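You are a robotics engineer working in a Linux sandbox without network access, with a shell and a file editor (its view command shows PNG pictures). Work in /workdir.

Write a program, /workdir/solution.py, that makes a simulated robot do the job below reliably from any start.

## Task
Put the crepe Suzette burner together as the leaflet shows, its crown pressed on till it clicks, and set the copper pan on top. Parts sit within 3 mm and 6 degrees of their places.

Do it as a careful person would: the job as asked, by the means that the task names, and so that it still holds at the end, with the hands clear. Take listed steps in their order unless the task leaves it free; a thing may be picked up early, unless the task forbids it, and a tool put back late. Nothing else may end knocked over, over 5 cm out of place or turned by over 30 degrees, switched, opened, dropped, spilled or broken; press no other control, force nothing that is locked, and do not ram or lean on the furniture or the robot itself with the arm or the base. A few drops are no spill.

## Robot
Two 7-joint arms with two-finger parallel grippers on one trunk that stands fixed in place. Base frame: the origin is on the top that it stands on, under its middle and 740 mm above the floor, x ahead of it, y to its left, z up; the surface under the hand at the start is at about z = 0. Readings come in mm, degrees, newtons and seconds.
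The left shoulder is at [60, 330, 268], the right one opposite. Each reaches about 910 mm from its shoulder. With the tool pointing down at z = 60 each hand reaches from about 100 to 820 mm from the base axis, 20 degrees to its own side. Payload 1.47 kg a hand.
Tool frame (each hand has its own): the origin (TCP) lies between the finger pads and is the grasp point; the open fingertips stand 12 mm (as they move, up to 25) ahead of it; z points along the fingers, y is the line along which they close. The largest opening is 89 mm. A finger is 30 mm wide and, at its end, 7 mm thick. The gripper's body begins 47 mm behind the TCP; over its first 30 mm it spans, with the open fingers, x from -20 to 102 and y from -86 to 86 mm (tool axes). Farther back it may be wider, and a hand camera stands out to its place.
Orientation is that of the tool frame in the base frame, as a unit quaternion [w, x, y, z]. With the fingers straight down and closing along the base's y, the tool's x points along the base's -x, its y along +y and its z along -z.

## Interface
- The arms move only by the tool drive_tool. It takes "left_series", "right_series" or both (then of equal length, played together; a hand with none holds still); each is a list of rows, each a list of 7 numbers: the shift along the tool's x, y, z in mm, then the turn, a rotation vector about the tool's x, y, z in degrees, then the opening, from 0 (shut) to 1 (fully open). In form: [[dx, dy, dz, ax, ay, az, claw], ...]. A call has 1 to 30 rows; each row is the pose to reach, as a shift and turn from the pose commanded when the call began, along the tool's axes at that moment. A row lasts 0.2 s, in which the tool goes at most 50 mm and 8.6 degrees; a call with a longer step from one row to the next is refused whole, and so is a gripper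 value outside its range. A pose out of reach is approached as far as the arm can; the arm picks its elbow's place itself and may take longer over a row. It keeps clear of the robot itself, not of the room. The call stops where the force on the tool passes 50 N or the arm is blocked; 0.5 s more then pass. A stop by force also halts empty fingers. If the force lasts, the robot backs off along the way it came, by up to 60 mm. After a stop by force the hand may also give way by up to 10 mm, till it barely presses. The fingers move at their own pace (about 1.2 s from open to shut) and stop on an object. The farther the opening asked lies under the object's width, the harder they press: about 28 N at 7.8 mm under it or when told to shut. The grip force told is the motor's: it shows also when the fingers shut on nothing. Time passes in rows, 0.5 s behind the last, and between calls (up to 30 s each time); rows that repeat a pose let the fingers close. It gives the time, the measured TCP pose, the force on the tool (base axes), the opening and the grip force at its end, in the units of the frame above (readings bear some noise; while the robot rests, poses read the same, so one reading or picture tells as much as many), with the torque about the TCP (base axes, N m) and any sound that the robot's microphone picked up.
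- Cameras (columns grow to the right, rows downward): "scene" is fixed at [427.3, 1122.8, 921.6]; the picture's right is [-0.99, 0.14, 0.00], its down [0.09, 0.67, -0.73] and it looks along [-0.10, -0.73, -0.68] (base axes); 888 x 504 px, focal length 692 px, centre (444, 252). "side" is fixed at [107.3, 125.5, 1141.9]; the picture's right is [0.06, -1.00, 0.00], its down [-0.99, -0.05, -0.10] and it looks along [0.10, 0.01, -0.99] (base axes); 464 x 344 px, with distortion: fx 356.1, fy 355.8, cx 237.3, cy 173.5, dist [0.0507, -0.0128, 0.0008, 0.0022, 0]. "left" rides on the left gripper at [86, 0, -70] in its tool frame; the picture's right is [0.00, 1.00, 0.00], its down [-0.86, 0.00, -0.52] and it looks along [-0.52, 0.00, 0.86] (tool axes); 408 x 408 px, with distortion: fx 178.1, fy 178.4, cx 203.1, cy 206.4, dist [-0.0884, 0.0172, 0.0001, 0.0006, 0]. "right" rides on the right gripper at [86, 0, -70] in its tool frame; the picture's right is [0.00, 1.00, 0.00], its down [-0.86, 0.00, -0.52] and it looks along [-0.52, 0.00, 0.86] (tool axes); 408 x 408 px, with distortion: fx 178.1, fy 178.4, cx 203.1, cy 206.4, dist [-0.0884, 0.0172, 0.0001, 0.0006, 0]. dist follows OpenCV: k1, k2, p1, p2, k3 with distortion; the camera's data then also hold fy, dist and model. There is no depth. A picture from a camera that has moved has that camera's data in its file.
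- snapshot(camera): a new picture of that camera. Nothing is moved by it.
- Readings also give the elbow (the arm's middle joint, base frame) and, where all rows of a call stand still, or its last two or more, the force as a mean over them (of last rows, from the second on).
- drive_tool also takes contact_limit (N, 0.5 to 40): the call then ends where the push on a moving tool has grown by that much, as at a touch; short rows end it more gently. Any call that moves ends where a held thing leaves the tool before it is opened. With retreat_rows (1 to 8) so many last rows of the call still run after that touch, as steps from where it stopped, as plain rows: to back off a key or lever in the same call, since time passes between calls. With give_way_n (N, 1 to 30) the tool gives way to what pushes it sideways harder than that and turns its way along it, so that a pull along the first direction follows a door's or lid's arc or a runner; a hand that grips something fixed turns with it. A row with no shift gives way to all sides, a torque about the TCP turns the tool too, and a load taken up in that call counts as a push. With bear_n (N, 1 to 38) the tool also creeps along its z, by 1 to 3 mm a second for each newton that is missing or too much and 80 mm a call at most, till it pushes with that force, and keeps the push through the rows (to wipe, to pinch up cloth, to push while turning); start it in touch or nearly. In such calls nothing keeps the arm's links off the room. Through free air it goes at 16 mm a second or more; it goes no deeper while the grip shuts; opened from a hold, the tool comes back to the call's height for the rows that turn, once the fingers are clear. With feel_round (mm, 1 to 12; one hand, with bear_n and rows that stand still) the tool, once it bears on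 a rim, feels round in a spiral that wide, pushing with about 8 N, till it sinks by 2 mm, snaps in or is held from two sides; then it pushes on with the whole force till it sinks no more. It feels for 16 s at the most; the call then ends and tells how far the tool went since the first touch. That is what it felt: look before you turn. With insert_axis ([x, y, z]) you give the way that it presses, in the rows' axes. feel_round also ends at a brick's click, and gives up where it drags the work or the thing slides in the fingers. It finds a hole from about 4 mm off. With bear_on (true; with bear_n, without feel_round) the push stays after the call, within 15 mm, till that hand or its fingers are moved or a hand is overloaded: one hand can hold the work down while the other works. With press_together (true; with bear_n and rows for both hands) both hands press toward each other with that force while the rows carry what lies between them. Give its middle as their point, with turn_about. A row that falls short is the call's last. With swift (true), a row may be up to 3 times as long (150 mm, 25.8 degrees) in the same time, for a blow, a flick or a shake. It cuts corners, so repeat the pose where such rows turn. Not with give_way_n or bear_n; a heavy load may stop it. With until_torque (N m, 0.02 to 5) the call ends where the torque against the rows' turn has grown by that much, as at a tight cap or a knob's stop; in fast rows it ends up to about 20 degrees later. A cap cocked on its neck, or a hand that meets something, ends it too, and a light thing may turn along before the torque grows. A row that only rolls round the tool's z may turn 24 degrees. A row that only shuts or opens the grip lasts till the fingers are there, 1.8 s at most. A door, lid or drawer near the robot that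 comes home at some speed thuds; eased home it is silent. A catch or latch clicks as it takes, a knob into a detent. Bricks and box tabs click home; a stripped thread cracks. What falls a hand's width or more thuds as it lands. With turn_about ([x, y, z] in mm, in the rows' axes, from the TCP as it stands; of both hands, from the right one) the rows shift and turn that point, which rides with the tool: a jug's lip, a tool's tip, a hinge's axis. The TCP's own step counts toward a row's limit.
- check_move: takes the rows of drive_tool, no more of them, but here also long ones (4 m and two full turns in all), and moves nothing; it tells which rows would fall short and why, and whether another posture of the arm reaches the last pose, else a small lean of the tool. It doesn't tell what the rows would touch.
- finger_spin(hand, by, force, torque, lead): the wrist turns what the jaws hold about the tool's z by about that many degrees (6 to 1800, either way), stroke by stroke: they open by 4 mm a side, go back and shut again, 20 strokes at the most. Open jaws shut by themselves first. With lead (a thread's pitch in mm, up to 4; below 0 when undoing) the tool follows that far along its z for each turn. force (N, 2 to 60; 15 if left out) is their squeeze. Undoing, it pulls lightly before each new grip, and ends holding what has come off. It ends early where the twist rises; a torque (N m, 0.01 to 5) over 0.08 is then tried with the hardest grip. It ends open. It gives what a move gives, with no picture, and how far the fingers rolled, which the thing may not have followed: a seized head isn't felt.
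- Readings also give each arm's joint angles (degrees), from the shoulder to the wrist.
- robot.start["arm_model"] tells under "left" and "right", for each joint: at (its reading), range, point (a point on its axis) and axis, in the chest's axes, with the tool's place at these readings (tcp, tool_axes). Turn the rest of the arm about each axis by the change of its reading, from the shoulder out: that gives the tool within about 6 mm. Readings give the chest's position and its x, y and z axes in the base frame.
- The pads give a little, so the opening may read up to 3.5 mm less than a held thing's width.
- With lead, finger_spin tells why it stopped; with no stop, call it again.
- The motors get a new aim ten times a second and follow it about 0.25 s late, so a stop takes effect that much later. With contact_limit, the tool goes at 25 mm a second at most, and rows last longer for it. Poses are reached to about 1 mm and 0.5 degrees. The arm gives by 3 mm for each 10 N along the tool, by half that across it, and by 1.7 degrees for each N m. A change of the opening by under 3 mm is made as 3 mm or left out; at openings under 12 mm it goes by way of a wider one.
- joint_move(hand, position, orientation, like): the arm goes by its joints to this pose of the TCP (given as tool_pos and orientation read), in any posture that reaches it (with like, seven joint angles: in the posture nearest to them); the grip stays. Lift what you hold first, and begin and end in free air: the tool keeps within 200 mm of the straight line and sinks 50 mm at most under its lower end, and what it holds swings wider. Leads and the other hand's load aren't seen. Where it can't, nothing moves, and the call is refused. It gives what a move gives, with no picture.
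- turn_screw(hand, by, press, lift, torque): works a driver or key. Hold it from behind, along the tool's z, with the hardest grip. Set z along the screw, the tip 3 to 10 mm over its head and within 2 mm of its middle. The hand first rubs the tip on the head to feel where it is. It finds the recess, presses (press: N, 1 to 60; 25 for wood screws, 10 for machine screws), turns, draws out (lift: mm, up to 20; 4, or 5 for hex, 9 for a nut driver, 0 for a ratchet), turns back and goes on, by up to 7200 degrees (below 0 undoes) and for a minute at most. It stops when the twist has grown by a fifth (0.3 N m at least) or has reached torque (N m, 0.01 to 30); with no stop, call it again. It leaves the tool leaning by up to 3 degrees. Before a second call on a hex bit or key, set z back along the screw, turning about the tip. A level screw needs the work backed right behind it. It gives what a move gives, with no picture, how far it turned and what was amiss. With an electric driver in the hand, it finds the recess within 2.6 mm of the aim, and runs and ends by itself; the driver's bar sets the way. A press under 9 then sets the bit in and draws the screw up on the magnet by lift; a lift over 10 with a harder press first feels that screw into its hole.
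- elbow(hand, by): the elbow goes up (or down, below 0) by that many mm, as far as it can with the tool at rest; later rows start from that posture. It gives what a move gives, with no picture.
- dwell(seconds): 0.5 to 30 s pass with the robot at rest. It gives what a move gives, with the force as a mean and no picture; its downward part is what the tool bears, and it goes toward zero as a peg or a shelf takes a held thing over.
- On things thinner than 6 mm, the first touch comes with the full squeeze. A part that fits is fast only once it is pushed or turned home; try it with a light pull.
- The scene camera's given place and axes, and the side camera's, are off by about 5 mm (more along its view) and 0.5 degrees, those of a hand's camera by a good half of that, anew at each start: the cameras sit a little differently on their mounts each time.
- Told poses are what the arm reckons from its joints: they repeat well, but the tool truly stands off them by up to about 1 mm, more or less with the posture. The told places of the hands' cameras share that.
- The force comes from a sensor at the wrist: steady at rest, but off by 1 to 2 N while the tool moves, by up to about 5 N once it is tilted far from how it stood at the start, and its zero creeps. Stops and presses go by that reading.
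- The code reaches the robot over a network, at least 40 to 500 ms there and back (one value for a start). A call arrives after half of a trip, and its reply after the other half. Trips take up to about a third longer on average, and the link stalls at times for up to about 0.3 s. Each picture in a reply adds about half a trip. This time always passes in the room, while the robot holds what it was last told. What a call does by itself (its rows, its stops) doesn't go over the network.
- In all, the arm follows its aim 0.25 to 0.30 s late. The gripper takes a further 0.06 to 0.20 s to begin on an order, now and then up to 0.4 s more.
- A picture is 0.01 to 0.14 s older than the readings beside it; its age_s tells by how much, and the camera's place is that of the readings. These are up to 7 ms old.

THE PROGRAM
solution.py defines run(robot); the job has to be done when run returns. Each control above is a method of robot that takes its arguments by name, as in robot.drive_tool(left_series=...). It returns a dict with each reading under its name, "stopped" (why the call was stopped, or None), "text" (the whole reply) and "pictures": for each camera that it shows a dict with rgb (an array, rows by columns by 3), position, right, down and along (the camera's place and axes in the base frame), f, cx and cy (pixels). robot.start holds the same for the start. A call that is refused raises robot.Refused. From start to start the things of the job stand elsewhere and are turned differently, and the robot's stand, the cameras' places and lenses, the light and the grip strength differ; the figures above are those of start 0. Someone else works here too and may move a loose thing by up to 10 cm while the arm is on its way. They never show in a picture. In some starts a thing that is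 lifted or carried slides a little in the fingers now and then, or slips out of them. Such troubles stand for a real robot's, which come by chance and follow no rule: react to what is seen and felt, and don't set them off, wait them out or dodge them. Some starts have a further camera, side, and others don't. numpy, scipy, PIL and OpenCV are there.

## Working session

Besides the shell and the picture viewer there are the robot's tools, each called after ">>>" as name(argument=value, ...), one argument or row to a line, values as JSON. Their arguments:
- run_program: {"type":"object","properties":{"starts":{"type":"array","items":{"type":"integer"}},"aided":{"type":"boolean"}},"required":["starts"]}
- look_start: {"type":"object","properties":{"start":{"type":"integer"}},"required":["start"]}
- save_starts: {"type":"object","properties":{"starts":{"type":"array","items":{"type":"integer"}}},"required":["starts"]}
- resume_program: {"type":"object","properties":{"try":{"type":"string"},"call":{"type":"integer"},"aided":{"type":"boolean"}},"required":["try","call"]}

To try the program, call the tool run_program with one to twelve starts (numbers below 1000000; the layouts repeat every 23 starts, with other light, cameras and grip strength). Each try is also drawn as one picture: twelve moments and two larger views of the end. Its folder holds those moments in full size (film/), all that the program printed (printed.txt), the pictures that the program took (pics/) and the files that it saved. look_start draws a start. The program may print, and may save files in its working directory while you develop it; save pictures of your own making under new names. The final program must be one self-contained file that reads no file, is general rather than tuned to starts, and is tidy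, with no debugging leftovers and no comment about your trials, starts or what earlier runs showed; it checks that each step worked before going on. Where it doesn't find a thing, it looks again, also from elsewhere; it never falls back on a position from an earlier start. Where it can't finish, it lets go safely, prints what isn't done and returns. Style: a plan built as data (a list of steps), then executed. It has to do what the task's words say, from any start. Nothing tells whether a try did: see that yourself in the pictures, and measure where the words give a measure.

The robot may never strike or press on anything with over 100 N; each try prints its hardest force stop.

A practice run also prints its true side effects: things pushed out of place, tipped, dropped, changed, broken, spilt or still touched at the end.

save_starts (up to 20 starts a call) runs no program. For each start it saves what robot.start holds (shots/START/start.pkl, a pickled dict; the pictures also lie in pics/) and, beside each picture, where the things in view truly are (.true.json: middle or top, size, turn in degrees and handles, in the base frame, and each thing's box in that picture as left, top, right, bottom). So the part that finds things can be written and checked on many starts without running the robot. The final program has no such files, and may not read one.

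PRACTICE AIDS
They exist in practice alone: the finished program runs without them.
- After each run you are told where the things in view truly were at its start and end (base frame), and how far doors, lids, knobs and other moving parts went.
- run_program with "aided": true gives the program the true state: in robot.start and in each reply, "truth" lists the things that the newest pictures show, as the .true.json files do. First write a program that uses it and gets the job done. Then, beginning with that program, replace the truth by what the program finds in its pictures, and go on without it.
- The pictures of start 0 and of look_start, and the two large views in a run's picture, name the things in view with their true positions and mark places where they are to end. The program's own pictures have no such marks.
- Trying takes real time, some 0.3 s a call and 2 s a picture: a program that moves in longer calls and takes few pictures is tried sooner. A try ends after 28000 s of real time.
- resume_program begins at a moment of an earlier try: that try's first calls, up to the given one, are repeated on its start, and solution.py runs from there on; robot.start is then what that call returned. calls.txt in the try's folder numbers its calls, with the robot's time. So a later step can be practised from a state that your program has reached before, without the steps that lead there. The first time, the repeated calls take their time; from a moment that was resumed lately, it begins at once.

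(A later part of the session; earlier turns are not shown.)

View /workdir/runs/044_start96/film.png

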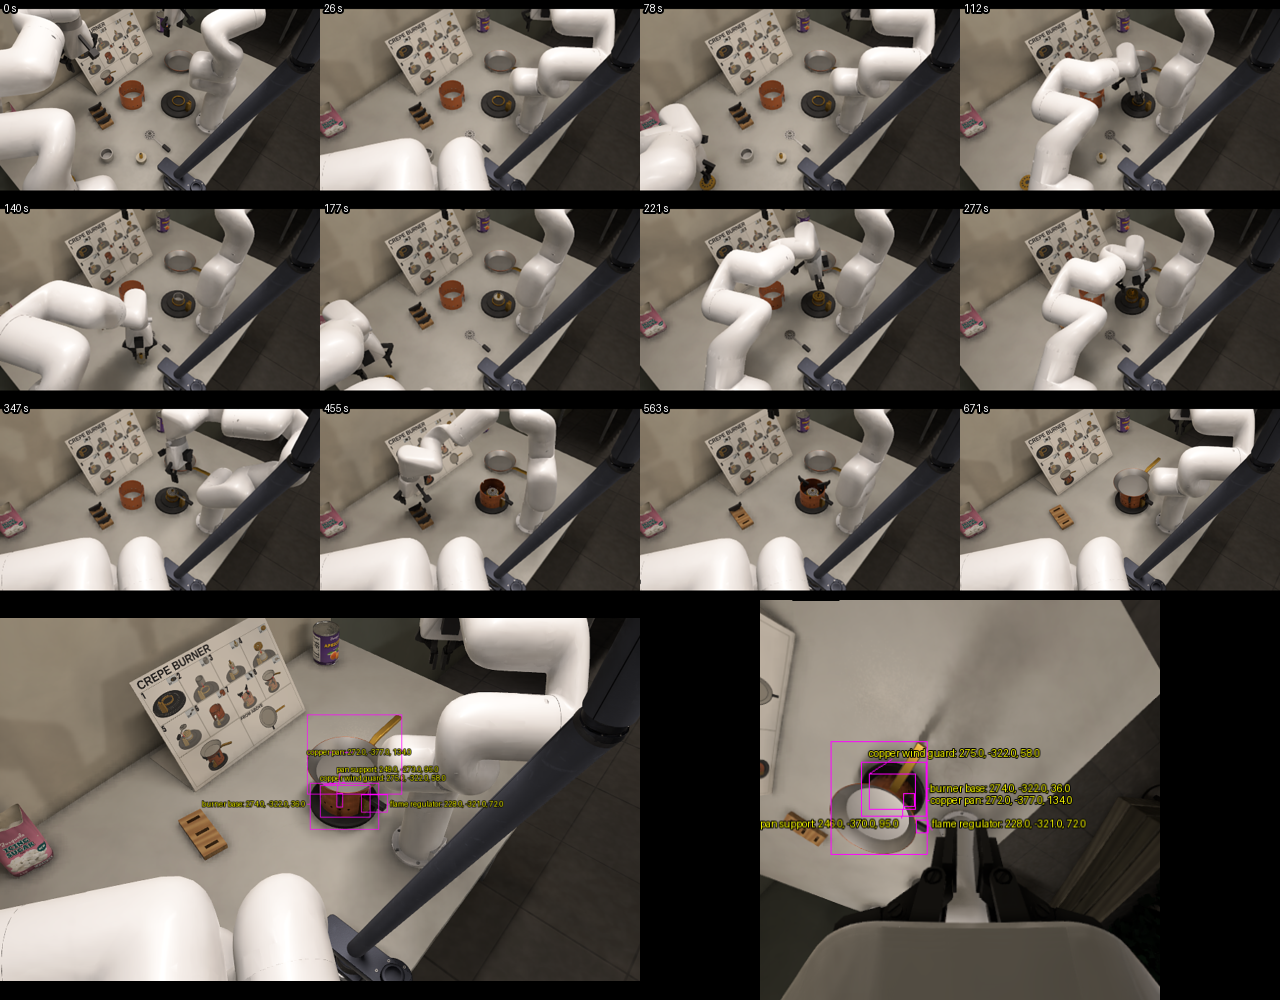

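View /workdir/runs/044_start103/film.png

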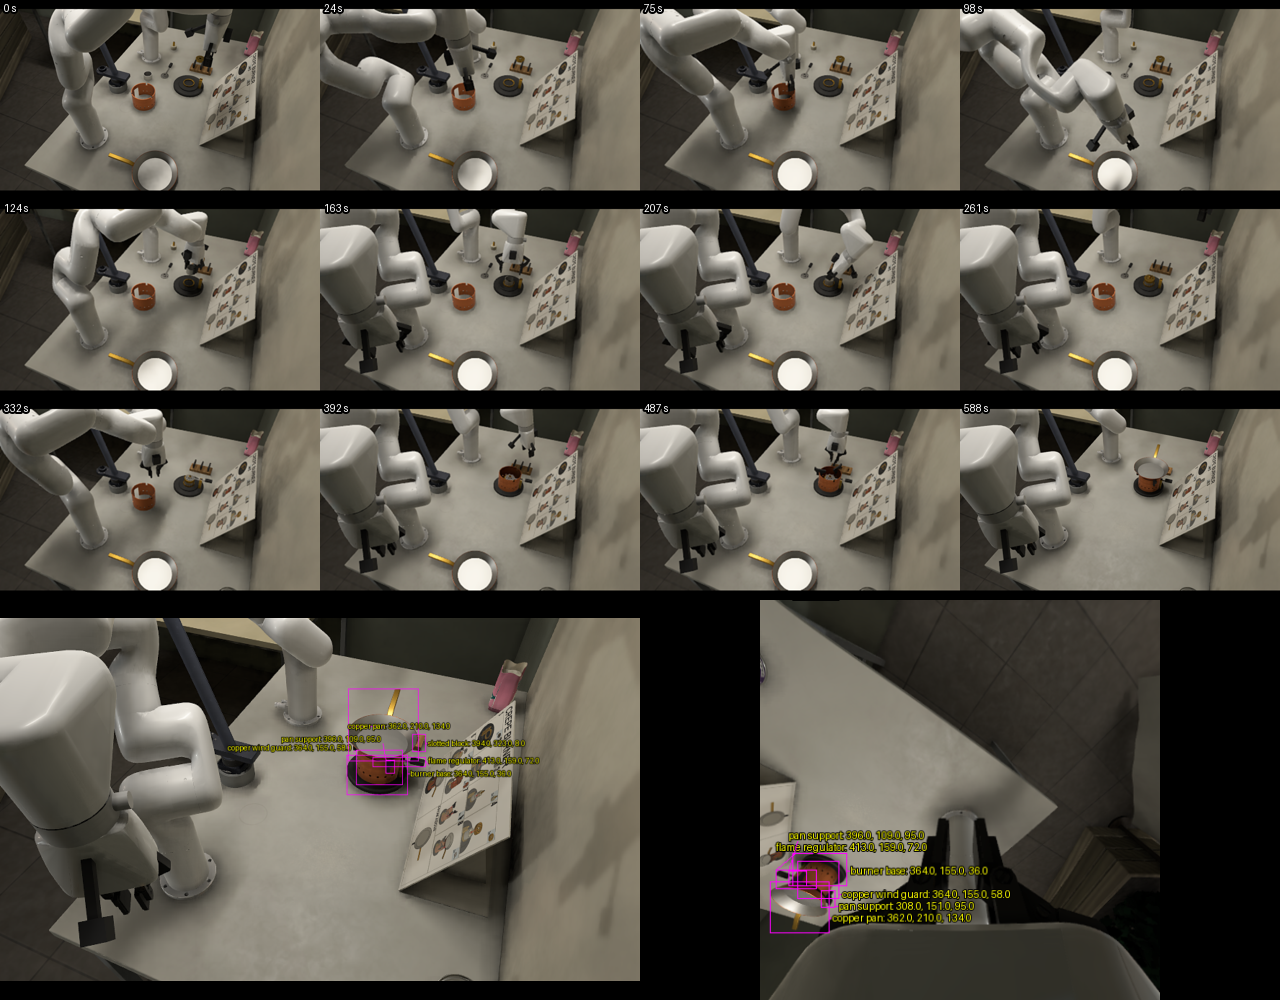

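>>> run_program(
  starts=[104,105,106,107,108,109,110,111],
)

```text
start 104: the program ran to its end; ended at 529 s after 318 calls; force stops 0; side effects: none; picture: runs/045_start104/film.png
truly, at the start (base frame, mm): burner base middle [240.0, 191.0, 36.0], turned 100.0 degrees; fuel cup middle [381.0, 251.0, 18.0], turned -173.0 degrees; wick block middle [208.0, 554.0, 27.0], turned -78.0 degrees; flame regulator middle [236.0, 412.0, 8.0], turned -19.0 degrees; copper wind guard middle [422.0, 93.0, 42.0], turned -82.0 degrees; pan support middle [412.0, 528.0, 29.0], turned -122.0 degrees; pan support middle [450.0, 504.0, 29.0], turned -122.0 degrees; pan support middle [488.0, 480.0, 29.0], turned -122.0 degrees; copper pan middle [333.0, -249.0, 22.0], turned 16.0 degrees; burner crown middle [363.0, 717.0, 7.0], turned 114.0 degrees; leaflet middle [656.0, 246.0, 133.0], turned -93.0 degrees
truly, at the end (base frame, mm): burner base middle [240.0, 191.0, 36.0], turned 100.0 degrees; fuel cup middle [241.0, 191.0, 42.0], turned -85.0 degrees; wick block middle [241.0, 190.0, 55.0], turned -158.0 degrees; flame regulator middle [288.0, 199.0, 72.0], turned 100.0 degrees; copper wind guard middle [240.0, 192.0, 58.0], turned 100.0 degrees; pan support middle [260.0, 244.0, 95.0], turned 70.0 degrees; pan support middle [185.0, 183.0, 95.0], turned -170.0 degrees; pan support middle [276.0, 149.0, 95.0], turned -50.0 degrees; copper pan middle [231.0, 246.0, 134.0], turned 100.0 degrees; burner crown middle [241.0, 191.0, 57.0], turned 35.0 degrees; slotted block middle [449.0, 502.0, 8.0], turned -122.0 degrees
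set the fuel cup in the base's ring: the fuel cup is not where it was
The burner is put together and the pan is on top.

start 105: the program ran to its end; ended at 626 s after 318 calls; force stops 0; side effects: none; picture: runs/045_start105/film.png
truly, at the start (base frame, mm): burner base middle [263.0, -211.0, 36.0], turned -176.0 degrees; fuel cup middle [-22.0, -180.0, 18.0], turned 42.0 degrees; wick block middle [61.0, -117.0, 27.0], turned -118.0 degrees; flame regulator middle [343.0, 27.0, 8.0], turned -3.0 degrees; copper wind guard middle [487.0, -135.0, 42.0], turned -141.0 degrees; pan support middle [75.0, 118.0, 29.0], turned -39.0 degrees; pan support middle [104.0, 153.0, 29.0], turned -39.0 degrees; pan support middle [132.0, 188.0, 29.0], turned -39.0 degrees; copper pan middle [622.0, -350.0, 22.0], turned -32.0 degrees; burner crown middle [174.0, 288.0, 7.0], turned 6.0 degrees; leaflet middle [572.0, 100.0, 133.0], turned -46.0 degrees
truly, at the end (base frame, mm): burner base middle [263.0, -211.0, 36.0], turned -176.0 degrees; fuel cup middle [263.0, -211.0, 42.0], turned 150.0 degrees; wick block middle [263.0, -212.0, 55.0], turned -129.0 degrees; flame regulator middle [260.0, -165.0, 72.0], turned -177.0 degrees; copper wind guard middle [264.0, -211.0, 58.0], turned -177.0 degrees; pan support middle [268.0, -267.0, 95.0], turned -87.0 degrees; pan support middle [214.0, -185.0, 95.0], turned 153.0 degrees; pan support middle [311.0, -180.0, 95.0], turned 33.0 degrees; copper pan middle [208.0, -213.0, 134.0], turned -177.0 degrees; burner crown middle [263.0, -211.0, 57.0], turned 55.0 degrees; bag of sugar middle [167.0, 549.0, 69.0], turned -55.0 degrees
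The burner is put together and the pan is on top.

start 106: the program ran to its end; ended at 520 s after 293 calls; force stops 0; side effects: none; picture: runs/045_start106/film.png
truly, at the start (base frame, mm): burner base middle [166.0, 57.0, 36.0], turned 95.0 degrees; fuel cup middle [184.0, 534.0, 18.0], turned -131.0 degrees; wick block middle [441.0, 298.0, 27.0], turned 12.0 degrees; flame regulator middle [286.0, 284.0, 8.0], turned 113.0 degrees; copper wind guard middle [184.0, -175.0, 42.0], turned -146.0 degrees; pan support middle [238.0, 415.0, 29.0], turned -79.0 degrees; pan support middle [282.0, 423.0, 29.0], turned -79.0 degrees; pan support middle [326.0, 432.0, 29.0], turned -79.0 degrees; copper pan middle [415.0, -330.0, 22.0], turned -89.0 degrees; burner crown middle [411.0, 179.0, 7.0], turned 117.0 degrees; leaflet middle [621.0, 115.0, 133.0], turned -88.0 degrees; slotted block middle [282.0, 421.0, 8.0], turned -79.0 degrees
truly, at the end (base frame, mm): burner base middle [166.0, 57.0, 36.0], turned 95.0 degrees; fuel cup middle [166.0, 56.0, 42.0], turned 143.0 degrees; wick block middle [166.0, 56.0, 55.0], turned -44.0 degrees; flame regulator middle [214.0, 60.0, 72.0], turned 95.0 degrees; copper wind guard middle [166.0, 56.0, 58.0], turned 94.0 degrees; pan support middle [197.0, 9.0, 95.0], turned -56.0 degrees; pan support middle [190.0, 107.0, 95.0], turned 65.0 degrees; pan support middle [110.0, 51.0, 95.0], turned -176.0 degrees; copper pan middle [161.0, 111.0, 134.0], turned 95.0 degrees; burner crown middle [166.0, 56.0, 57.0], turned 91.0 degrees; slotted block middle [282.0, 421.0, 8.0], turned -79.0 degrees
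The burner is put together and the pan is on top.

start 107: the program ran to its end; ended at 555 s after 306 calls; force stops 0; side effects: none; picture: runs/045_start107/film.png
truly, at the start (base frame, mm): burner base middle [261.0, -226.0, 36.0], turned 172.0 degrees; fuel cup middle [232.0, 148.0, 18.0], turned 177.0 degrees; wick block middle [16.0, 100.0, 27.0], turned -7.0 degrees; flame regulator middle [226.0, -57.0, 8.0], turned -109.0 degrees; copper wind guard middle [236.0, -463.0, 42.0], turned -97.0 degrees; pan support middle [123.0, 61.0, 29.0], turned -88.0 degrees; pan support middle [168.0, 63.0, 29.0], turned -88.0 degrees; pan support middle [213.0, 65.0, 29.0], turned -88.0 degrees; copper pan middle [384.0, -673.0, 22.0], turned -5.0 degrees; burner crown middle [460.0, 131.0, 7.0], turned 88.0 degrees; leaflet middle [561.0, -285.0, 133.0], turned -92.0 degrees; can of fruit middle [607.0, -770.0, 58.0], turned -96.0 degrees; bag of sugar middle [607.0, 270.0, 69.0], turned -100.0 degrees; slotted block middle [168.0, 61.0, 8.0], turned -88.0 degrees
truly, at the end (base frame, mm): burner base middle [261.0, -226.0, 36.0], turned 172.0 degrees; fuel cup middle [261.0, -227.0, 42.0], turned 136.0 degrees; wick block middle [261.0, -227.0, 55.0], turned -103.0 degrees; flame regulator middle [269.0, -180.0, 72.0], turned 171.0 degrees; copper wind guard middle [262.0, -226.0, 58.0], turned 172.0 degrees; pan support middle [315.0, -206.0, 95.0], turned 22.0 degrees; pan support middle [218.0, -192.0, 95.0], turned 142.0 degrees; pan support middle [254.0, -282.0, 95.0], turned -99.0 degrees; copper pan middle [207.0, -218.0, 134.0], turned 172.0 degrees; burner crown middle [261.0, -227.0, 57.0], turned 50.0 degrees
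The burner is put together and the pan is on top.

start 108: the program ran to its end; ended at 495 s after 296 calls; force stops 0; side effects: none; picture: runs/045_start108/film.png
truly, at the start (base frame, mm): burner base middle [293.0, 173.0, 36.0], turned -75.0 degrees; fuel cup middle [357.0, 342.0, 18.0], turned 142.0 degrees; wick block middle [184.0, 342.0, 27.0], turned 155.0 degrees; flame regulator middle [299.0, 577.0, 8.0], turned -62.0 degrees; copper wind guard middle [218.0, -62.0, 42.0], turned -179.0 degrees; pan support middle [318.0, 435.0, 29.0], turned -86.0 degrees; pan support middle [363.0, 438.0, 29.0], turned -86.0 degrees; pan support middle [408.0, 442.0, 29.0], turned -86.0 degrees; copper pan middle [431.0, -292.0, 22.0], turned -88.0 degrees; burner crown middle [479.0, 219.0, 7.0], turned -20.0 degrees; slotted block middle [363.0, 436.0, 8.0], turned -86.0 degrees; leaflet middle [674.0, 151.0, 133.0], turned -91.0 degrees
truly, at the end (base frame, mm): burner base middle [293.0, 173.0, 36.0], turned -75.0 degrees; fuel cup middle [294.0, 173.0, 42.0], turned 158.0 degrees; wick block middle [294.0, 172.0, 55.0], turned 140.0 degrees; flame regulator middle [247.0, 160.0, 72.0], turned -74.0 degrees; copper wind guard middle [294.0, 172.0, 58.0], turned -75.0 degrees; pan support middle [253.0, 211.0, 95.0], turned 136.0 degrees; pan support middle [348.0, 186.0, 95.0], turned 16.0 degrees; pan support middle [280.0, 118.0, 95.0], turned -104.0 degrees; copper pan middle [309.0, 120.0, 134.0], turned -75.0 degrees; burner crown middle [294.0, 173.0, 57.0], turned -35.0 degrees; slotted block middle [363.0, 436.0, 8.0], turned -86.0 degrees
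The burner is put together and the pan is on top.

start 109: the program ran to its end; ended at 794 s after 363 calls; force stops 0; side effects: none; picture: runs/045_start109/film.png
truly, at the start (base frame, mm): burner base middle [375.0, 144.0, 36.0], turned -11.0 degrees; fuel cup middle [196.0, 268.0, 18.0], turned 87.0 degrees; wick block middle [143.0, 559.0, 27.0], turned 11.0 degrees; flame regulator middle [392.0, 302.0, 8.0], turned 98.0 degrees; copper wind guard middle [186.0, 56.0, 42.0], turned -100.0 degrees; pan support middle [369.0, 506.0, 29.0], turned -121.0 degrees; pan support middle [407.0, 483.0, 29.0], turned -121.0 degrees; pan support middle [445.0, 459.0, 29.0], turned -121.0 degrees; copper pan middle [403.0, -290.0, 22.0], turned -79.0 degrees; burner crown middle [224.0, 457.0, 7.0], turned 32.0 degrees; slotted block middle [406.0, 481.0, 8.0], turned -121.0 degrees; leaflet middle [658.0, 163.0, 133.0], turned -90.0 degrees; bag of sugar middle [707.0, 670.0, 69.0], turned -100.0 degrees
truly, at the end (base frame, mm): burner base middle [375.0, 144.0, 36.0], turned -11.0 degrees; fuel cup middle [376.0, 144.0, 42.0], turned 83.0 degrees; wick block middle [376.0, 145.0, 55.0], turned -101.0 degrees; flame regulator middle [367.0, 99.0, 72.0], turned -11.0 degrees; copper wind guard middle [376.0, 144.0, 58.0], turned -11.0 degrees; pan support middle [386.0, 199.0, 95.0], turned 79.0 degrees; pan support middle [419.0, 107.0, 95.0], turned -41.0 degrees; pan support middle [323.0, 125.0, 95.0], turned -160.0 degrees; copper pan middle [429.0, 136.0, 134.0], turned -9.0 degrees; burner crown middle [376.0, 144.0, 57.0], turned 81.0 degrees; slotted block middle [406.0, 481.0, 8.0], turned -121.0 degrees
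set the fuel cup in the base's ring: the fuel cup is not where it was
put the wick block in the cup: the wick block is not where it was
set pan support 2 in its notch: the pan support is not where it was
The burner is put together and the pan is on top.

start 110: the program ran to its end; ended at 605 s after 301 calls; force stops 0; side effects: none; picture: runs/045_start110/film.png
truly, at the start (base frame, mm): burner base middle [284.0, -241.0, 36.0], turned -49.0 degrees; fuel cup middle [151.0, -155.0, 18.0], turned 145.0 degrees; wick block middle [208.0, -80.0, 27.0], turned -100.0 degrees; flame regulator middle [332.0, -27.0, 8.0], turned 73.0 degrees; copper wind guard middle [429.0, -397.0, 42.0], turned -135.0 degrees; pan support middle [128.0, -23.0, 29.0], turned -40.0 degrees; pan support middle [156.0, 12.0, 29.0], turned -40.0 degrees; pan support middle [185.0, 46.0, 29.0], turned -40.0 degrees; copper pan middle [570.0, -602.0, 22.0], turned -106.0 degrees; burner crown middle [69.0, -103.0, 7.0], turned -157.0 degrees; leaflet middle [622.0, -34.0, 133.0], turned -43.0 degrees; slotted block middle [158.0, 10.0, 8.0], turned -40.0 degrees
truly, at the end (base frame, mm): burner base middle [284.0, -241.0, 36.0], turned -49.0 degrees; fuel cup middle [285.0, -242.0, 42.0], turned 112.0 degrees; wick block middle [285.0, -243.0, 55.0], turned -90.0 degrees; flame regulator middle [249.0, -274.0, 72.0], turned -50.0 degrees; copper wind guard middle [285.0, -241.0, 58.0], turned -48.0 degrees; pan support middle [232.0, -224.0, 95.0], turned 162.0 degrees; pan support middle [327.0, -204.0, 95.0], turned 42.0 degrees; pan support middle [297.0, -296.0, 95.0], turned -78.0 degrees; copper pan middle [321.0, -283.0, 134.0], turned -48.0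 degrees; burner crown middle [285.0, -242.0, 57.0], turned -176.0 degrees; bag of sugar middle [238.0, 408.0, 69.0], turned -55.0 degrees; slotted block middle [158.0, 10.0, 8.0], turned -40.0 degrees
The burner is put together and the pan is on top.

start 111: the program ran to its end; ended at 592 s after 339 calls; force stops 0; side effects: none; picture: runs/045_start111/film.png
truly, at the start (base frame, mm): burner base middle [177.0, 119.0, 36.0], turned -168.0 degrees; fuel cup middle [574.0, 434.0, 18.0], turned 92.0 degrees; wick block middle [252.0, 329.0, 27.0], turned -27.0 degrees; flame regulator middle [367.0, -23.0, 8.0], turned -14.0 degrees; copper wind guard middle [187.0, -96.0, 42.0], turned 66.0 degrees; pan support middle [344.0, 292.0, 29.0], turned -53.0 degrees; pan support middle [380.0, 319.0, 29.0], turned -53.0 degrees; pan support middle [416.0, 346.0, 29.0], turned -53.0 degrees; copper pan middle [313.0, -364.0, 22.0], turned -163.0 degrees; burner crown middle [114.0, 509.0, 7.0], turned -100.0 degrees; leaflet middle [621.0, 18.0, 133.0], turned -92.0 degrees; slotted block middle [381.0, 317.0, 8.0], turned -53.0 degrees; can of fruit middle [657.0, -420.0, 58.0], turned -96.0 degrees
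truly, at the end (base frame, mm): burner base middle [177.0, 119.0, 36.0], turned -168.0 degrees; fuel cup middle [178.0, 119.0, 42.0], turned -91.0 degrees; wick block middle [179.0, 119.0, 55.0], turned -74.0 degrees; flame regulator middle [168.0, 164.0, 72.0], turned -168.0 degrees; copper wind guard middle [178.0, 118.0, 58.0], turned -167.0 degrees; pan support middle [191.0, 63.0, 95.0], turned -77.0 degrees; pan support middle [124.0, 134.0, 95.0], turned 162.0 degrees; pan support middle [219.0, 156.0, 95.0], turned 42.0 degrees; copper pan middle [124.0, 106.0, 134.0], turned -168.0 degrees; burner crown middle [178.0, 119.0, 57.0], turned -171.0 degrees; slotted block middle [381.0, 317.0, 8.0], turned -53.0 degrees
set the fuel cup in the base's ring: the fuel cup is not where it was
set the crown over the stem: the burner crown is not where it was
The burner is put together and the pan is on top.
```

>>> run_program(
  starts=[112,113,114,115,116,117,118,119],
)

```text
start 112: the program ran to its end; ended at 594 s after 349 calls; force stops 0; side effects: none; picture: runs/046_start112/film.png
truly, at the start (base frame, mm): burner base middle [299.0, 108.0, 36.0], turned -167.0 degrees; fuel cup middle [182.0, 363.0, 18.0], turned 1.0 degrees; wick block middle [136.0, 210.0, 27.0], turned -16.0 degrees; flame regulator middle [442.0, -90.0, 8.0], turned -49.0 degrees; copper wind guard middle [187.0, -94.0, 42.0], turned -60.0 degrees; pan support middle [391.0, 266.0, 29.0], turned -64.0 degrees; pan support middle [432.0, 285.0, 29.0], turned -64.0 degrees; pan support middle [472.0, 305.0, 29.0], turned -64.0 degrees; copper pan middle [346.0, -337.0, 22.0], turned 164.0 degrees; burner crown middle [458.0, 399.0, 7.0], turned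 -3.0 degrees; slotted block middle [432.0, 284.0, 8.0], turned -64.0 degrees; bag of sugar middle [707.0, 570.0, 69.0], turned -100.0 degrees; leaflet middle [667.0, 56.0, 133.0], turned -90.0 degrees
truly, at the end (base frame, mm): burner base middle [333.0, 54.0, 36.0], turned -168.0 degrees; wick block middle [333.0, 53.0, 55.0], turned -49.0 degrees; flame regulator middle [324.0, 100.0, 72.0], turned -168.0 degrees; copper wind guard middle [334.0, 53.0, 58.0], turned -168.0 degrees; pan support middle [345.0, -1.0, 95.0], turned -78.0 degrees; pan support middle [280.0, 70.0, 95.0], turned 162.0 degrees; pan support middle [375.0, 90.0, 95.0], turned 43.0 degrees; copper pan middle [280.0, 43.0, 134.0], turned -168.0 degrees; burner crown middle [333.0, 53.0, 57.0], turned -21.0 degrees
find the parts: the burner base is not where it was
The burner is put together and the pan is on top.

start 113: the program ran to its end; ended at 593 s after 335 calls; force stops 0; side effects: none; picture: runs/046_start113/film.png
truly, at the start (base frame, mm): burner base middle [235.0, 56.0, 36.0], turned 172.0 degrees; fuel cup middle [156.0, 539.0, 18.0], turned 51.0 degrees; wick block middle [397.0, 394.0, 27.0], turned -90.0 degrees; flame regulator middle [262.0, 263.0, 8.0], turned 115.0 degrees; copper wind guard middle [166.0, -143.0, 42.0], turned -89.0 degrees; pan support middle [233.0, 421.0, 29.0], turned -103.0 degrees; pan support middle [277.0, 411.0, 29.0], turned -103.0 degrees; pan support middle [321.0, 401.0, 29.0], turned -103.0 degrees; copper pan middle [401.0, -320.0, 22.0], turned -10.0 degrees; burner crown middle [329.0, 522.0, 7.0], turned 97.0 degrees; leaflet middle [510.0, 86.0, 133.0], turned -91.0 degrees; slotted block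 middle [276.0, 409.0, 8.0], turned -103.0 degrees
truly, at the end (base frame, mm): burner base middle [235.0, 56.0, 36.0], turned 172.0 degrees; fuel cup middle [235.0, 56.0, 42.0], turned -106.0 degrees; wick block middle [235.0, 55.0, 55.0], turned 173.0 degrees; flame regulator middle [242.0, 101.0, 72.0], turned 172.0 degrees; copper wind guard middle [234.0, 56.0, 58.0], turned 173.0 degrees; pan support middle [286.0, 77.0, 95.0], turned 22.0 degrees; pan support middle [190.0, 89.0, 95.0], turned 142.0 degrees; pan support middle [228.0, -1.0, 95.0], turned -97.0 degrees; copper pan middle [180.0, 63.0, 134.0], turned 172.0 degrees; burner crown middle [235.0, 56.0, 57.0], turned 22.0 degrees; slotted block middle [276.0, 409.0, 8.0], turned -103.0 degrees
set pan support 3 in its notch: the pan support is not where it was
The burner is put together and the pan is on top.

start 114: the program ran to its end; ended at 521 s after 309 calls; force stops 0; side effects: none; picture: runs/046_start114/film.png
truly, at the start (base frame, mm): burner base middle [205.0, 101.0, 36.0], turned -108.0 degrees; fuel cup middle [217.0, 500.0, 18.0], turned 20.0 degrees; wick block middle [472.0, 192.0, 27.0], turned -125.0 degrees; flame regulator middle [420.0, -28.0, 8.0], turned -98.0 degrees; copper wind guard middle [188.0, -102.0, 42.0], turned -159.0 degrees; pan support middle [357.0, 332.0, 29.0], turned -88.0 degrees; pan support middle [402.0, 333.0, 29.0], turned -88.0 degrees; pan support middle [447.0, 335.0, 29.0], turned -88.0 degrees; copper pan middle [437.0, -369.0, 22.0], turned -158.0 degrees; burner crown middle [407.0, 445.0, 7.0], turned 60.0 degrees; leaflet middle [631.0, 124.0, 133.0], turned -90.0 degrees; slotted block middle [402.0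, 331.0, 8.0], turned -88.0 degrees
truly, at the end (base frame, mm): burner base middle [205.0, 101.0, 36.0], turned -108.0 degrees; fuel cup middle [205.0, 100.0, 42.0], turned -49.0 degrees; wick block middle [206.0, 101.0, 55.0], turned -114.0 degrees; flame regulator middle [161.0, 116.0, 72.0], turned -109.0 degrees; copper wind guard middle [205.0, 100.0, 58.0], turned -108.0 degrees; pan support middle [193.0, 155.0, 95.0], turned 102.0 degrees; pan support middle [258.0, 82.0, 95.0], turned -18.0 degrees; pan support middle [163.0, 63.0, 95.0], turned -138.0 degrees; copper pan middle [188.0, 50.0, 134.0], turned -108.0 degrees; burner crown middle [205.0, 100.0, 57.0], turned -32.0 degrees; slotted block middle [402.0, 331.0, 8.0], turned -88.0 degrees
The burner is put together and the pan is on top.

start 115: the program ran to its end; ended at 573 s after 303 calls; force stops 0; side effects: none; picture: runs/046_start115/film.png
truly, at the start (base frame, mm): burner base middle [194.0, 187.0, 36.0], turned 8.0 degrees; fuel cup middle [196.0, 392.0, 18.0], turned -125.0 degrees; wick block middle [484.0, 403.0, 27.0], turned 21.0 degrees; flame regulator middle [446.0, 162.0, 8.0], turned -18.0 degrees; copper wind guard middle [138.0, -127.0, 42.0], turned 14.0 degrees; pan support middle [323.0, 493.0, 29.0], turned -92.0 degrees; pan support middle [368.0, 491.0, 29.0], turned -92.0 degrees; pan support middle [413.0, 490.0, 29.0], turned -92.0 degrees; copper pan middle [480.0, -332.0, 22.0], turned -15.0 degrees; burner crown middle [390.0, 322.0, 7.0], turned -42.0 degrees; slotted block middle [368.0, 489.0, 8.0], turned -92.0 degrees; leaflet middle [665.0, 36.0, 133.0], turned -90.0 degrees; bag of sugar middle [707.0, 670.0, 69.0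], turned -100.0 degrees
truly, at the end (base frame, mm): burner base middle [194.0, 187.0, 36.0], turned 8.0 degrees; fuel cup middle [194.0, 187.0, 42.0], turned -178.0 degrees; wick block middle [194.0, 187.0, 55.0], turned -16.0 degrees; flame regulator middle [201.0, 140.0, 72.0], turned 8.0 degrees; copper wind guard middle [195.0, 187.0, 58.0], turned 8.0 degrees; pan support middle [150.0, 153.0, 95.0], turned -142.0 degrees; pan support middle [188.0, 243.0, 95.0], turned 98.0 degrees; pan support middle [247.0, 166.0, 95.0], turned -22.0 degrees; copper pan middle [248.0, 197.0, 134.0], turned 9.0 degrees; burner crown middle [194.0, 187.0, 57.0], turned -65.0 degrees; slotted block middle [368.0, 489.0, 8.0], turned -92.0 degrees
The burner is put together and the pan is on top.

start 116: the program ran to its end; ended at 638 s after 367 calls; force stops 0; side effects: none; picture: runs/046_start116/film.png
truly, at the start (base frame, mm): burner base middle [5.0, -162.0, 36.0], turned -77.0 degrees; fuel cup middle [136.0, 92.0, 18.0], turned 125.0 degrees; wick block middle [29.0, 226.0, 27.0], turned 169.0 degrees; flame regulator middle [316.0, -120.0, 8.0], turned -88.0 degrees; copper wind guard middle [244.0, -264.0, 42.0], turned -74.0 degrees; pan support middle [246.0, 141.0, 29.0], turned -126.0 degrees; pan support middle [283.0, 115.0, 29.0], turned -126.0 degrees; pan support middle [319.0, 88.0, 29.0], turned -126.0 degrees; copper pan middle [376.0, -622.0, 22.0], turned -128.0 degrees; burner crown middle [154.0, 212.0, 7.0], turned 148.0 degrees; leaflet middle [572.0, -154.0, 133.0], turned -90.0 degrees; slotted block middle [281.0, 113.0, 8.0], turned -126.0 degrees
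truly, at the end (base frame, mm): burner base middle [5.0, -162.0, 36.0], turned -77.0 degrees; fuel cup middle [6.0, -162.0, 42.0], turned 18.0 degrees; wick block middle [6.0, -163.0, 55.0], turned -44.0 degrees; flame regulator middle [-40.0, -173.0, 72.0], turned -77.0 degrees; copper wind guard middle [6.0, -162.0, 58.0], turned -77.0 degrees; pan support middle [-32.0, -121.0, 95.0], turned 133.0 degrees; pan support middle [61.0, -150.0, 95.0], turned 11.0 degrees; copper pan middle [56.0, -140.0, 134.0], turned 22.0 degrees; burner crown middle [6.0, -162.0, 57.0], turned -101.0 degrees
set the crown over the stem: the burner crown is not where it was
The burner is put together and the pan is on top.

start 117: the program ran to its end; ended at 472 s after 267 calls; force stops 0; side effects: none; picture: runs/046_start117/film.png
truly, at the start (base frame, mm): burner base middle [425.0, 213.0, 36.0], turned -13.0 degrees; fuel cup middle [40.0, 453.0, 18.0], turned 40.0 degrees; wick block middle [261.0, 478.0, 27.0], turned -125.0 degrees; flame regulator middle [193.0, 348.0, 8.0], turned 19.0 degrees; copper wind guard middle [178.0, -4.0, 42.0], turned -109.0 degrees; pan support middle [380.0, 414.0, 29.0], turned -63.0 degrees; pan support middle [420.0, 434.0, 29.0], turned -63.0 degrees; pan support middle [460.0, 455.0, 29.0], turned -63.0 degrees; copper pan middle [494.0, -253.0, 22.0], turned -68.0 degrees; burner crown middle [429.0, 557.0, 7.0], turned -174.0 degrees; leaflet middle [643.0, 171.0, 133.0], turned -91.0 degrees; slotted block middle [421.0, 432.0, 8.0], turned -63.0 degrees
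truly, at the end (base frame, mm): burner base middle [421.0, 217.0, 36.0], turned -15.0 degrees; fuel cup middle [421.0, 218.0, 42.0], turned -32.0 degrees; wick block middle [421.0, 219.0, 55.0], turned -134.0 degrees; flame regulator middle [423.0, 168.0, 54.0], turned 5.0 degrees; copper wind guard middle [415.0, 220.0, 73.0], turned -13.0 degrees; pan support middle [380.0, 414.0, 29.0], turned -63.0 degrees; pan support middle [420.0, 434.0, 29.0], turned -63.0 degrees; pan support middle [460.0, 455.0, 29.0], turned -63.0 degrees; copper pan middle [494.0, -253.0, 22.0], turned -68.0 degrees; burner crown middle [421.0, 218.0, 57.0], turned 83.0 degrees; slotted block middle [421.0, 432.0, 8.0], turned -63.0 degrees
set the wind guard over them: the wind guard is not where it was
set the wind guard over them: the wind guard is not where it was
set the wind guard over them: the wind guard does not go in
set the wind guard over them: the burner base is not where it was
set the wind guard over them: the wind guard is not where it was
set the wind guard over them: the burner base is not where it was
set the wind guard over them: the wind guard is not where it was
Not done: set the wind guard over them; see which way the pan supports face; set pan support 1 in its notch; set pan support 2 in its notch; set pan support 3 in its notch; set the pan on top; take the hands away

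start 118: the program ran to its end; ended at 503 s after 289 calls; force stops 0; side effects: none; picture: runs/046_start118/film.png
truly, at the start (base frame, mm): burner base middle [253.0, 267.0, 36.0], turned -163.0 degrees; fuel cup middle [459.0, 191.0, 18.0], turned 117.0 degrees; wick block middle [302.0, 613.0, 27.0], turned 63.0 degrees; flame regulator middle [480.0, 327.0, 8.0], turned 150.0 degrees; copper wind guard middle [315.0, 61.0, 42.0], turned -1.0 degrees; pan support middle [290.0, 443.0, 29.0], turned -102.0 degrees; pan support middle [334.0, 433.0, 29.0], turned -102.0 degrees; pan support middle [378.0, 424.0, 29.0], turned -102.0 degrees; copper pan middle [499.0, -277.0, 22.0], turned -87.0 degrees; burner crown middle [143.0, 485.0, 7.0], turned 177.0 degrees; leaflet middle [661.0, 150.0, 133.0], turned -90.0 degrees; slotted block middle [334.0, 431.0, 8.0], turned -102.0 degrees
truly, at the end (base frame, mm): burner base middle [253.0, 267.0, 36.0], turned -163.0 degrees; fuel cup middle [253.0, 267.0, 42.0], turned 118.0 degrees; wick block middle [254.0, 267.0, 55.0], turned 7.0 degrees; flame regulator middle [240.0, 313.0, 72.0], turned -164.0 degrees; copper wind guard middle [254.0, 267.0, 58.0], turned -163.0 degrees; pan support middle [293.0, 308.0, 95.0], turned 46.0 degrees; pan support middle [200.0, 279.0, 95.0], turned 167.0 degrees; pan support middle [271.0, 213.0, 95.0], turned -73.0 degrees; copper pan middle [202.0, 252.0, 134.0], turned -163.0 degrees; burner crown middle [253.0, 267.0, 57.0], turned 153.0 degrees; slotted block middle [335.0, 431.0, 8.0], turned -102.0 degrees
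The burner is put together and the pan is on top.

start 119: the program ran to its end; ended at 630 s after 390 calls; force stops 0; side effects: none; picture: runs/046_start119/film.png
truly, at the start (base frame, mm): burner base middle [237.0, -324.0, 36.0], turned -96.0 degrees; fuel cup middle [286.0, 92.0, 18.0], turned 116.0 degrees; wick block middle [172.0, 9.0, 27.0], turned 44.0 degrees; flame regulator middle [179.0, -100.0, 8.0], turned -94.0 degrees; copper wind guard middle [425.0, -198.0, 42.0], turned -72.0 degrees; pan support middle [419.0, -14.0, 29.0], turned -103.0 degrees; pan support middle [463.0, -24.0, 29.0], turned -103.0 degrees; pan support middle [507.0, -34.0, 29.0], turned -103.0 degrees; copper pan middle [360.0, -571.0, 22.0], turned 178.0 degrees; burner crown middle [322.0, 264.0, 7.0], turned 56.0 degrees; slotted block middle [463.0, -26.0, 8.0], turned -103.0 degrees; leaflet middle [675.0, -313.0, 133.0], turned -90.0 degrees; bag of sugar middle [707.0, 270.0, 69.0], turned -100.0 degrees
truly, at the end (base frame, mm): burner base middle [277.0, -324.0, 36.0], turned -92.0 degrees; fuel cup middle [277.0, -324.0, 42.0], turned -87.0 degrees; wick block middle [278.0, -324.0, 55.0], turned 144.0 degrees; flame regulator middle [231.0, -323.0, 72.0], turned -93.0 degrees; copper wind guard middle [278.0, -324.0, 58.0], turned -92.0 degrees; pan support middle [251.0, -275.0, 95.0], turned 119.0 degrees; pan support middle [335.0, -326.0, 95.0], turned -1.0 degrees; pan support middle [248.0, -372.0, 95.0], turned -121.0 degrees; copper pan middle [275.0, -379.0, 134.0], turned -92.0 degrees; burner crown middle [277.0, -324.0, 57.0], turned 114.0 degrees
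set the wind guard over them: the wind guard is not where it was
The burner is put together and the pan is on top.
```

View /workdir/runs/046_start117/film.png

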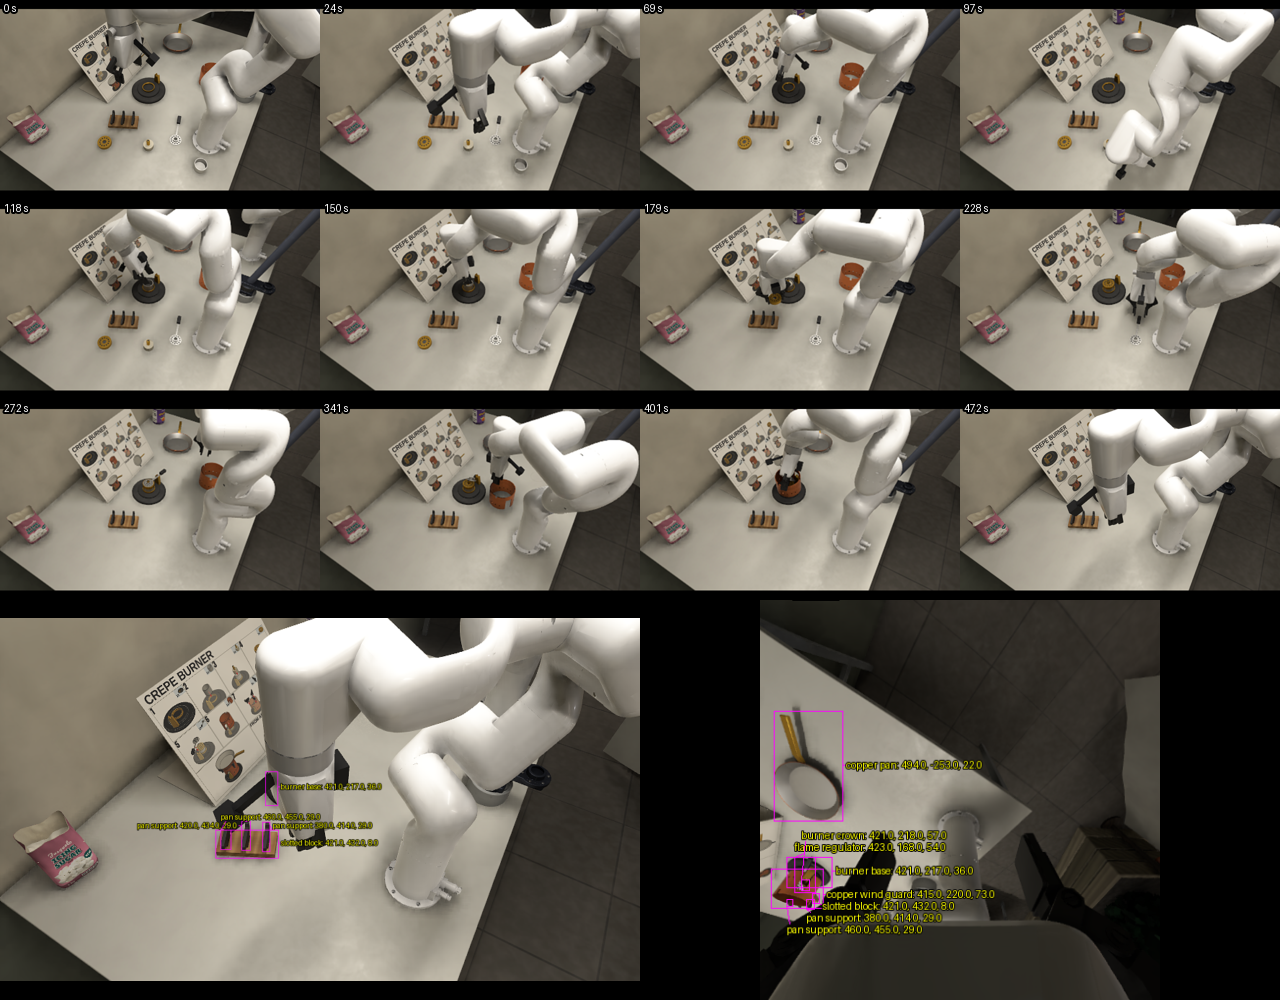

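```bash
cd /workdir && sed -n 130,270p runs/046_start117/calls.txt | awk '{printf "%s %s %s; ", $1,$2,substr($4,1,5)}'; echo; ls runs/046_start117/pics | tail -60 | tr '\n' ' '; cat mkres.py; cat devhook.py
```

```text
130 235.4 snaps; 131 237.6 joint; 132 239.0 joint; 133 240.3 joint; 134 241.3 joint; 135 241.4 snaps; 136 243.8 drive; 137 243.9 snaps; 138 247.3 drive; 139 247.5 snaps; 140 249.3 drive; 141 250.8 drive; 142 251.0 snaps; 143 252.6 drive; 144 252.7 snaps; 145 256.7 joint; 146 256.8 snaps; 147 260.3 joint; 148 260.5 snaps; 149 266.1 joint; 150 266.3 snaps; 151 268.3 drive; 152 272.2 joint; 153 272.3 snaps; 154 276.0 drive; 155 276.2 snaps; 156 279.1 drive; 157 280.8 drive; 158 281.0 snaps; 159 282.8 drive; 160 283.0 snaps; 161 286.5 joint; 162 288.3 joint; 163 289.4 joint; 164 291.4 joint; 165 294.2 joint; 166 294.3 snaps; 167 297.7 joint; 168 299.0 joint; 169 299.2 snaps; 170 305.3 joint; 171 305.4 snaps; 172 308.6 joint; 173 308.8 snaps; 174 314.4 joint; 175 314.6 snaps; 176 318.1 joint; 177 318.3 snaps; 178 321.7 joint; 179 321.8 snaps; 180 327.7 joint; 181 327.9 snaps; 182 331.8 joint; 183 331.9 snaps; 184 338.3 joint; 185 338.4 snaps; 186 340.8 drive; 187 343.2 joint; 188 343.4 snaps; 189 347.3 drive; 190 347.4 snaps; 191 350.4 drive; 192 352.1 drive; 193 352.3 snaps; 194 354.2 drive; 195 354.4 snaps; 196 358.1 joint; 197 359.1 joint; 198 361.1 joint; 199 362.5 joint; 200 362.7 snaps; 201 365.5 drive; 202 365.7 snaps; 203 371.2 drive; 204 371.3 snaps; 205 373.5 drive; 206 375.4 drive; 207 375.6 snaps; 208 377.7 drive; 209 379.7 drive; 210 379.9 snaps; 211 382.1 drive; 212 384.0 drive; 213 384.2 snaps; 214 386.3 drive; 215 388.1 drive; 216 388.3 snaps; 217 390.4 drive; 218 392.2 drive; 219 392.4 snaps; 220 394.5 drive; 221 396.4 drive; 222 396.6 snaps;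 223 398.6 drive; 224 400.5 drive; 225 400.7 snaps; 226 402.8 drive; 227 404.7 drive; 228 404.8 snaps; 229 406.9 drive; 230 408.7 drive; 231 408.8 snaps; 232 411.0 drive; 233 412.3 drive; 234 412.4 snaps; 235 414.0 drive; 236 415.3 drive; 237 417.0 drive; 238 419.6 joint; 239 421.6 joint; 240 424.2 joint; 241 424.4 snaps; 242 426.6 joint; 243 426.8 snaps; 244 430.8 joint; 245 431.1 snaps; 246 432.4 joint; 247 432.6 snaps; 248 438.4 joint; 249 438.6 snaps; 250 444.5 joint; 251 444.6 snaps; 252 447.4 joint; 253 447.5 snaps; 254 450.1 joint; 255 450.2 snaps; 256 452.7 joint; 257 452.9 snaps; 258 455.3 joint; 259 455.5 snaps; 260 456.8 joint; 261 456.9 snaps; 262 461.8 joint; 263 461.9 snaps; 264 466.8 joint; 265 467.0 snaps; 266 469.8 joint; 267 472.0 joint; 
219_left.json 219_left.png 221_left.json 221_left.png 224_left.json 224_left.png 226_left.json 226_left.png 232_left.json 232_left.png 234_left.json 234_left.png 236_left.json 236_left.png 239_left.json 239_left.png 243_left.json 243_left.png 246_left.json 246_left.png 249_left.json 249_left.png 252_left.json 252_left.png 255_left.json 255_left.png 259_left.json 259_left.png 262_left.json 262_left.png 265_left.json 265_left.png 268_left.json 268_left.png 276_right.json 276_right.png 278_right.json 278_right.png 280_right.json 280_right.png 282_right.json 282_right.png 284_right.json 284_right.png 287_right.json 287_right.png 289_right.json 289_right.png 291_right.json 291_right.png 293_right.json 293_right.png 295_right.json 295_right.png 297_right.json 297_right.png 299_right.json 299_right.png 301_right.json 301_right.png # mkres.py RUN N : harness that restores the cell from a saved view and goes on with the plan
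import pickle,sys,glob,numpy as np
run,n=sys.argv[1],int(sys.argv[2]); p=pickle.load(open(f'runs/{run}/v{n}.pkl','rb')); M={}
for k in range(1,n+1):
    q=pickle.load(open(f'runs/{run}/v{k}.pkl','rb'))
    if q['tool'] is not None and not np.allclose(q['mount'],np.eye(4)): M[q['camera']]=np.round(q['mount'],5).tolist()
st=pickle.load(open('shots/0/start.pkl','rb'))
AM={h:{k:np.asarray(v).tolist() for k,v in m.items()} for h,m in st['arm_model'].items()}
T=[(a,np.round(P,5).tolist(),b) for a,P,b in p['things']]
open('res.py','w').write(f'''
_AM={AM}; _M={M}; _T={T}
def _run(robot):
    robot.start=dict(robot.start,arm_model=_AM,pictures=dict(scene=0)); c=Cell(robot); SH={{s.name:s for s in (BASE,CUP,WICK,CROWN,REGULATOR,GUARD,SUPPORT,RACK,PAN,LEAFLET)}}
    c.things=[Thing(SH[a],np.array(P)) for a,P,b in _T]
    for t,(a,P,b) in zip(c.things,_T):
        if b and b!='hand': t.ride_on(c.thing(SH[b])); t.fitted=b=='burner base'
    for h in c.hands: h.mount=np.array(_M[h.name]) if h.name in _M else None; h.opening=h.gap
    plan=build_plan(); F=[i for i,s in enumerate(plan) if isinstance(s,Fitting)]
    loose=[t for t in c.things if t.shape is SUPPORT and not t.bearer]
    if loose: c.things=[t for t in c.things if t.shape is not SUPPORT or t.fitted or not t.bearer]
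    for s in plan[F[sum(t.fitted for t in c.things)]:][:{sys.argv[3] if len(sys.argv)>3 else 1}]:
        if not carry_out(s,c): break
''')

import pickle,time,traceback
np.set_printoptions(suppress=True,linewidth=200,precision=1)
_L=open('log.txt','w'); _S=dict(n=0,truth=[],t=0,cell=None,views={})
def log(*a): print(f"{_S['t']:.0f}",*[np.round(x,2).tolist() if isinstance(x,(np.ndarray,float)) else x for x in a],file=_L,flush=True)
_print=print
def print(*a,**k):
    if 'file' not in k: log('PRINT',*a); a=(' '.join(map(str,a))[:130],)
    _print(*a,**k)
def _true(shape,pose):
    c=[]
    for t in _S['truth']:
        try: S,P=truth_pose(t)
        except Exception: continue
        if S and S.name==shape.name: c.append((length(P[:2,3]-pose[:2,3]),P,t))
    if not c: return ''
    _,P,t=min(c,key=lambda k:k[0]); z=t['foot_top_z'][0]
    return f"err[{pose[0,3]-P[0,3]:.1f} {pose[1,3]-P[1,3]:.1f} z{pose[2,3]:.1f}/{z} y{float(wrap(yaw_of(pose)-yaw_of(P),shape.period)) if shape.period else 0:.1f} t{lean_of(pose):.1f}/{t['tilt']}]"
_fit=fit
def fit(shape,pose,views,spread,screens=(),pivot=None,hunt=True):
    t=time.time(); f=_fit(shape,pose,views,spread,screens,pivot,hunt)
    log(f"  fit {shape.name.split()[-1]} v{[getattr(v,'n','s') for v in views]} s{f.score:.2f} e{f.extent:.0f} d{to_twist(inverse(pose)@f.pose).round(1).tolist()}",_true(shape,f.pose),f'{time.time()-t:.1f}s')
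    return f
_mounting=mounting
def mounting(*a):
    r=_mounting(*a); log('  mount',to_twist(r[0]),'score',r[2],_true(a[0],r[1])); return r
_cand=Chart.candidates
def _c(self,shape,allowed,count):
    r=_cand(self,shape,allowed,count); log(f'  cand {shape.name.split()[-1]} l{r[0][1]:.2f}',r[0][0][:2,3],_true(shape,r[0][0])); return r
Chart.candidates=_c
_view=Cell.view
def _v(self,camera,picture):
    v=_view(self,camera,picture); _S['n']+=1; v.n=_S['n']
    h=[h for h in self.hands if h.name==camera]
    pickle.dump(dict(picture,camera=camera,tool=v.tool,gap=h[0].gap if h else 89,mount=inverse(v.told)@v.pose,arms=[(k.joints,k.gap) for k in self.hands],truth=_S.get('last'),
        things=[(t.shape.name,t.pose,'hand' if isinstance(t.bearer,Hand) else t.bearer and t.bearer.shape.name) for t in self.things]),open(f'v{v.n}.pkl','wb'))
    return v
Cell.view=_v
_easiest=Hold.easiest.__func__
def _ea(cls,*a):
    c=_easiest(cls,*a)
    if not c: log('--- no choice'); return c
    log('--- choice',c.hand.name,'cost',c.cost,'grasp',[id(g) for g in c.part.shape.grasps].index(id(c.grasp)),'tilt',180-lean_of(c.grasp.tool)); return c
Hold.easiest=classmethod(_ea)
_co=carry_out
def carry_out(step,cell):
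    log('=====',step.title); r=_co(step,cell)
    if isinstance(step,Fitting) and r: log('DONE',step.shape.name.split()[-1],to_twist(inverse(step.seat)@step.hold.part.local).round(1),_true(step.shape,step.hold.part.pose),step.hold.hand.heard)
    return r
_mis=Fitting.misfit
def _m(self,cell):
    o=_mis(self,cell); log('MISFIT',self.shape.name.split()[-1],(self.hold.part.pose-self.place(cell).pose)[:3,3],_true(self.shape,self.hold.part.pose),_true(BASE,cell.thing(BASE).pose)); return o
Fitting.misfit=_m
_plain=plainest
def plainest(fits,*a):
    f=_plain(fits,*a)
    if len(fits)>1: log('  plain',[k is f for k in fits].index(True))
    return f
_lk=Hold.look
def _l(self,*a):
    v=_lk(self,*a); log('  held z',self.part.pose[2,3],'off',to_twist(self.part.local@self.grasp.tool).round(1)); return v
Hold.look=_l
class _R:
    def __init__(s,r): s.r=r; s.Refused=r.Refused; s.start=r.start; s.take(r.start)
    def take(s,r):
        _S['t']=r.get('time') or _S['t']
        if r.get('truth') and r.get('pictures'):
            _S['last']=r['truth']; names={t['name'] for t in r['truth']}
            _S['truth']=[t for t in _S['truth'] if t['name'] not in names]+list(r['truth'])
    def __getattr__(s,n):
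        def f(**k):
            h=k.get('hand') or [q[:-7] for q in list(k)+['right_series'] if q.endswith('_series')][0]
            try: r=getattr(s.r,n)(**k)
            except s.Refused as e: log('REFUSED',n,h,np.round(k.get('like',[])),str(e)[:200]); raise
            s.take(r)
            if n!='snapshot': log(n[:5],h[:1],np.round(r[h+'_tool_pos'],1),'F',np.round(r[h+'_force']),'gap',r[h+'_finger_gap'],*([f"N{r[h+'_grip_force']:.0f}"] if r[h+'_grip_force']>5 else []),*(['q',np.round(r[h+'_joint angles']).astype(int),'dq',abs(np.subtract(r[h+'_joint angles'],k['like'])).max()] if n=='joint_move' else []),'STOP '+r['stopped'][:60] if r['stopped'] else '','HEARD '+str(r['heard']) if r.get('heard') else '')
            return r
        return f
_run=run
def run(robot):
    try: _run(_R(robot))
    except Exception: log(traceback.format_exc()); _print(traceback.format_exc()[-300:])
```

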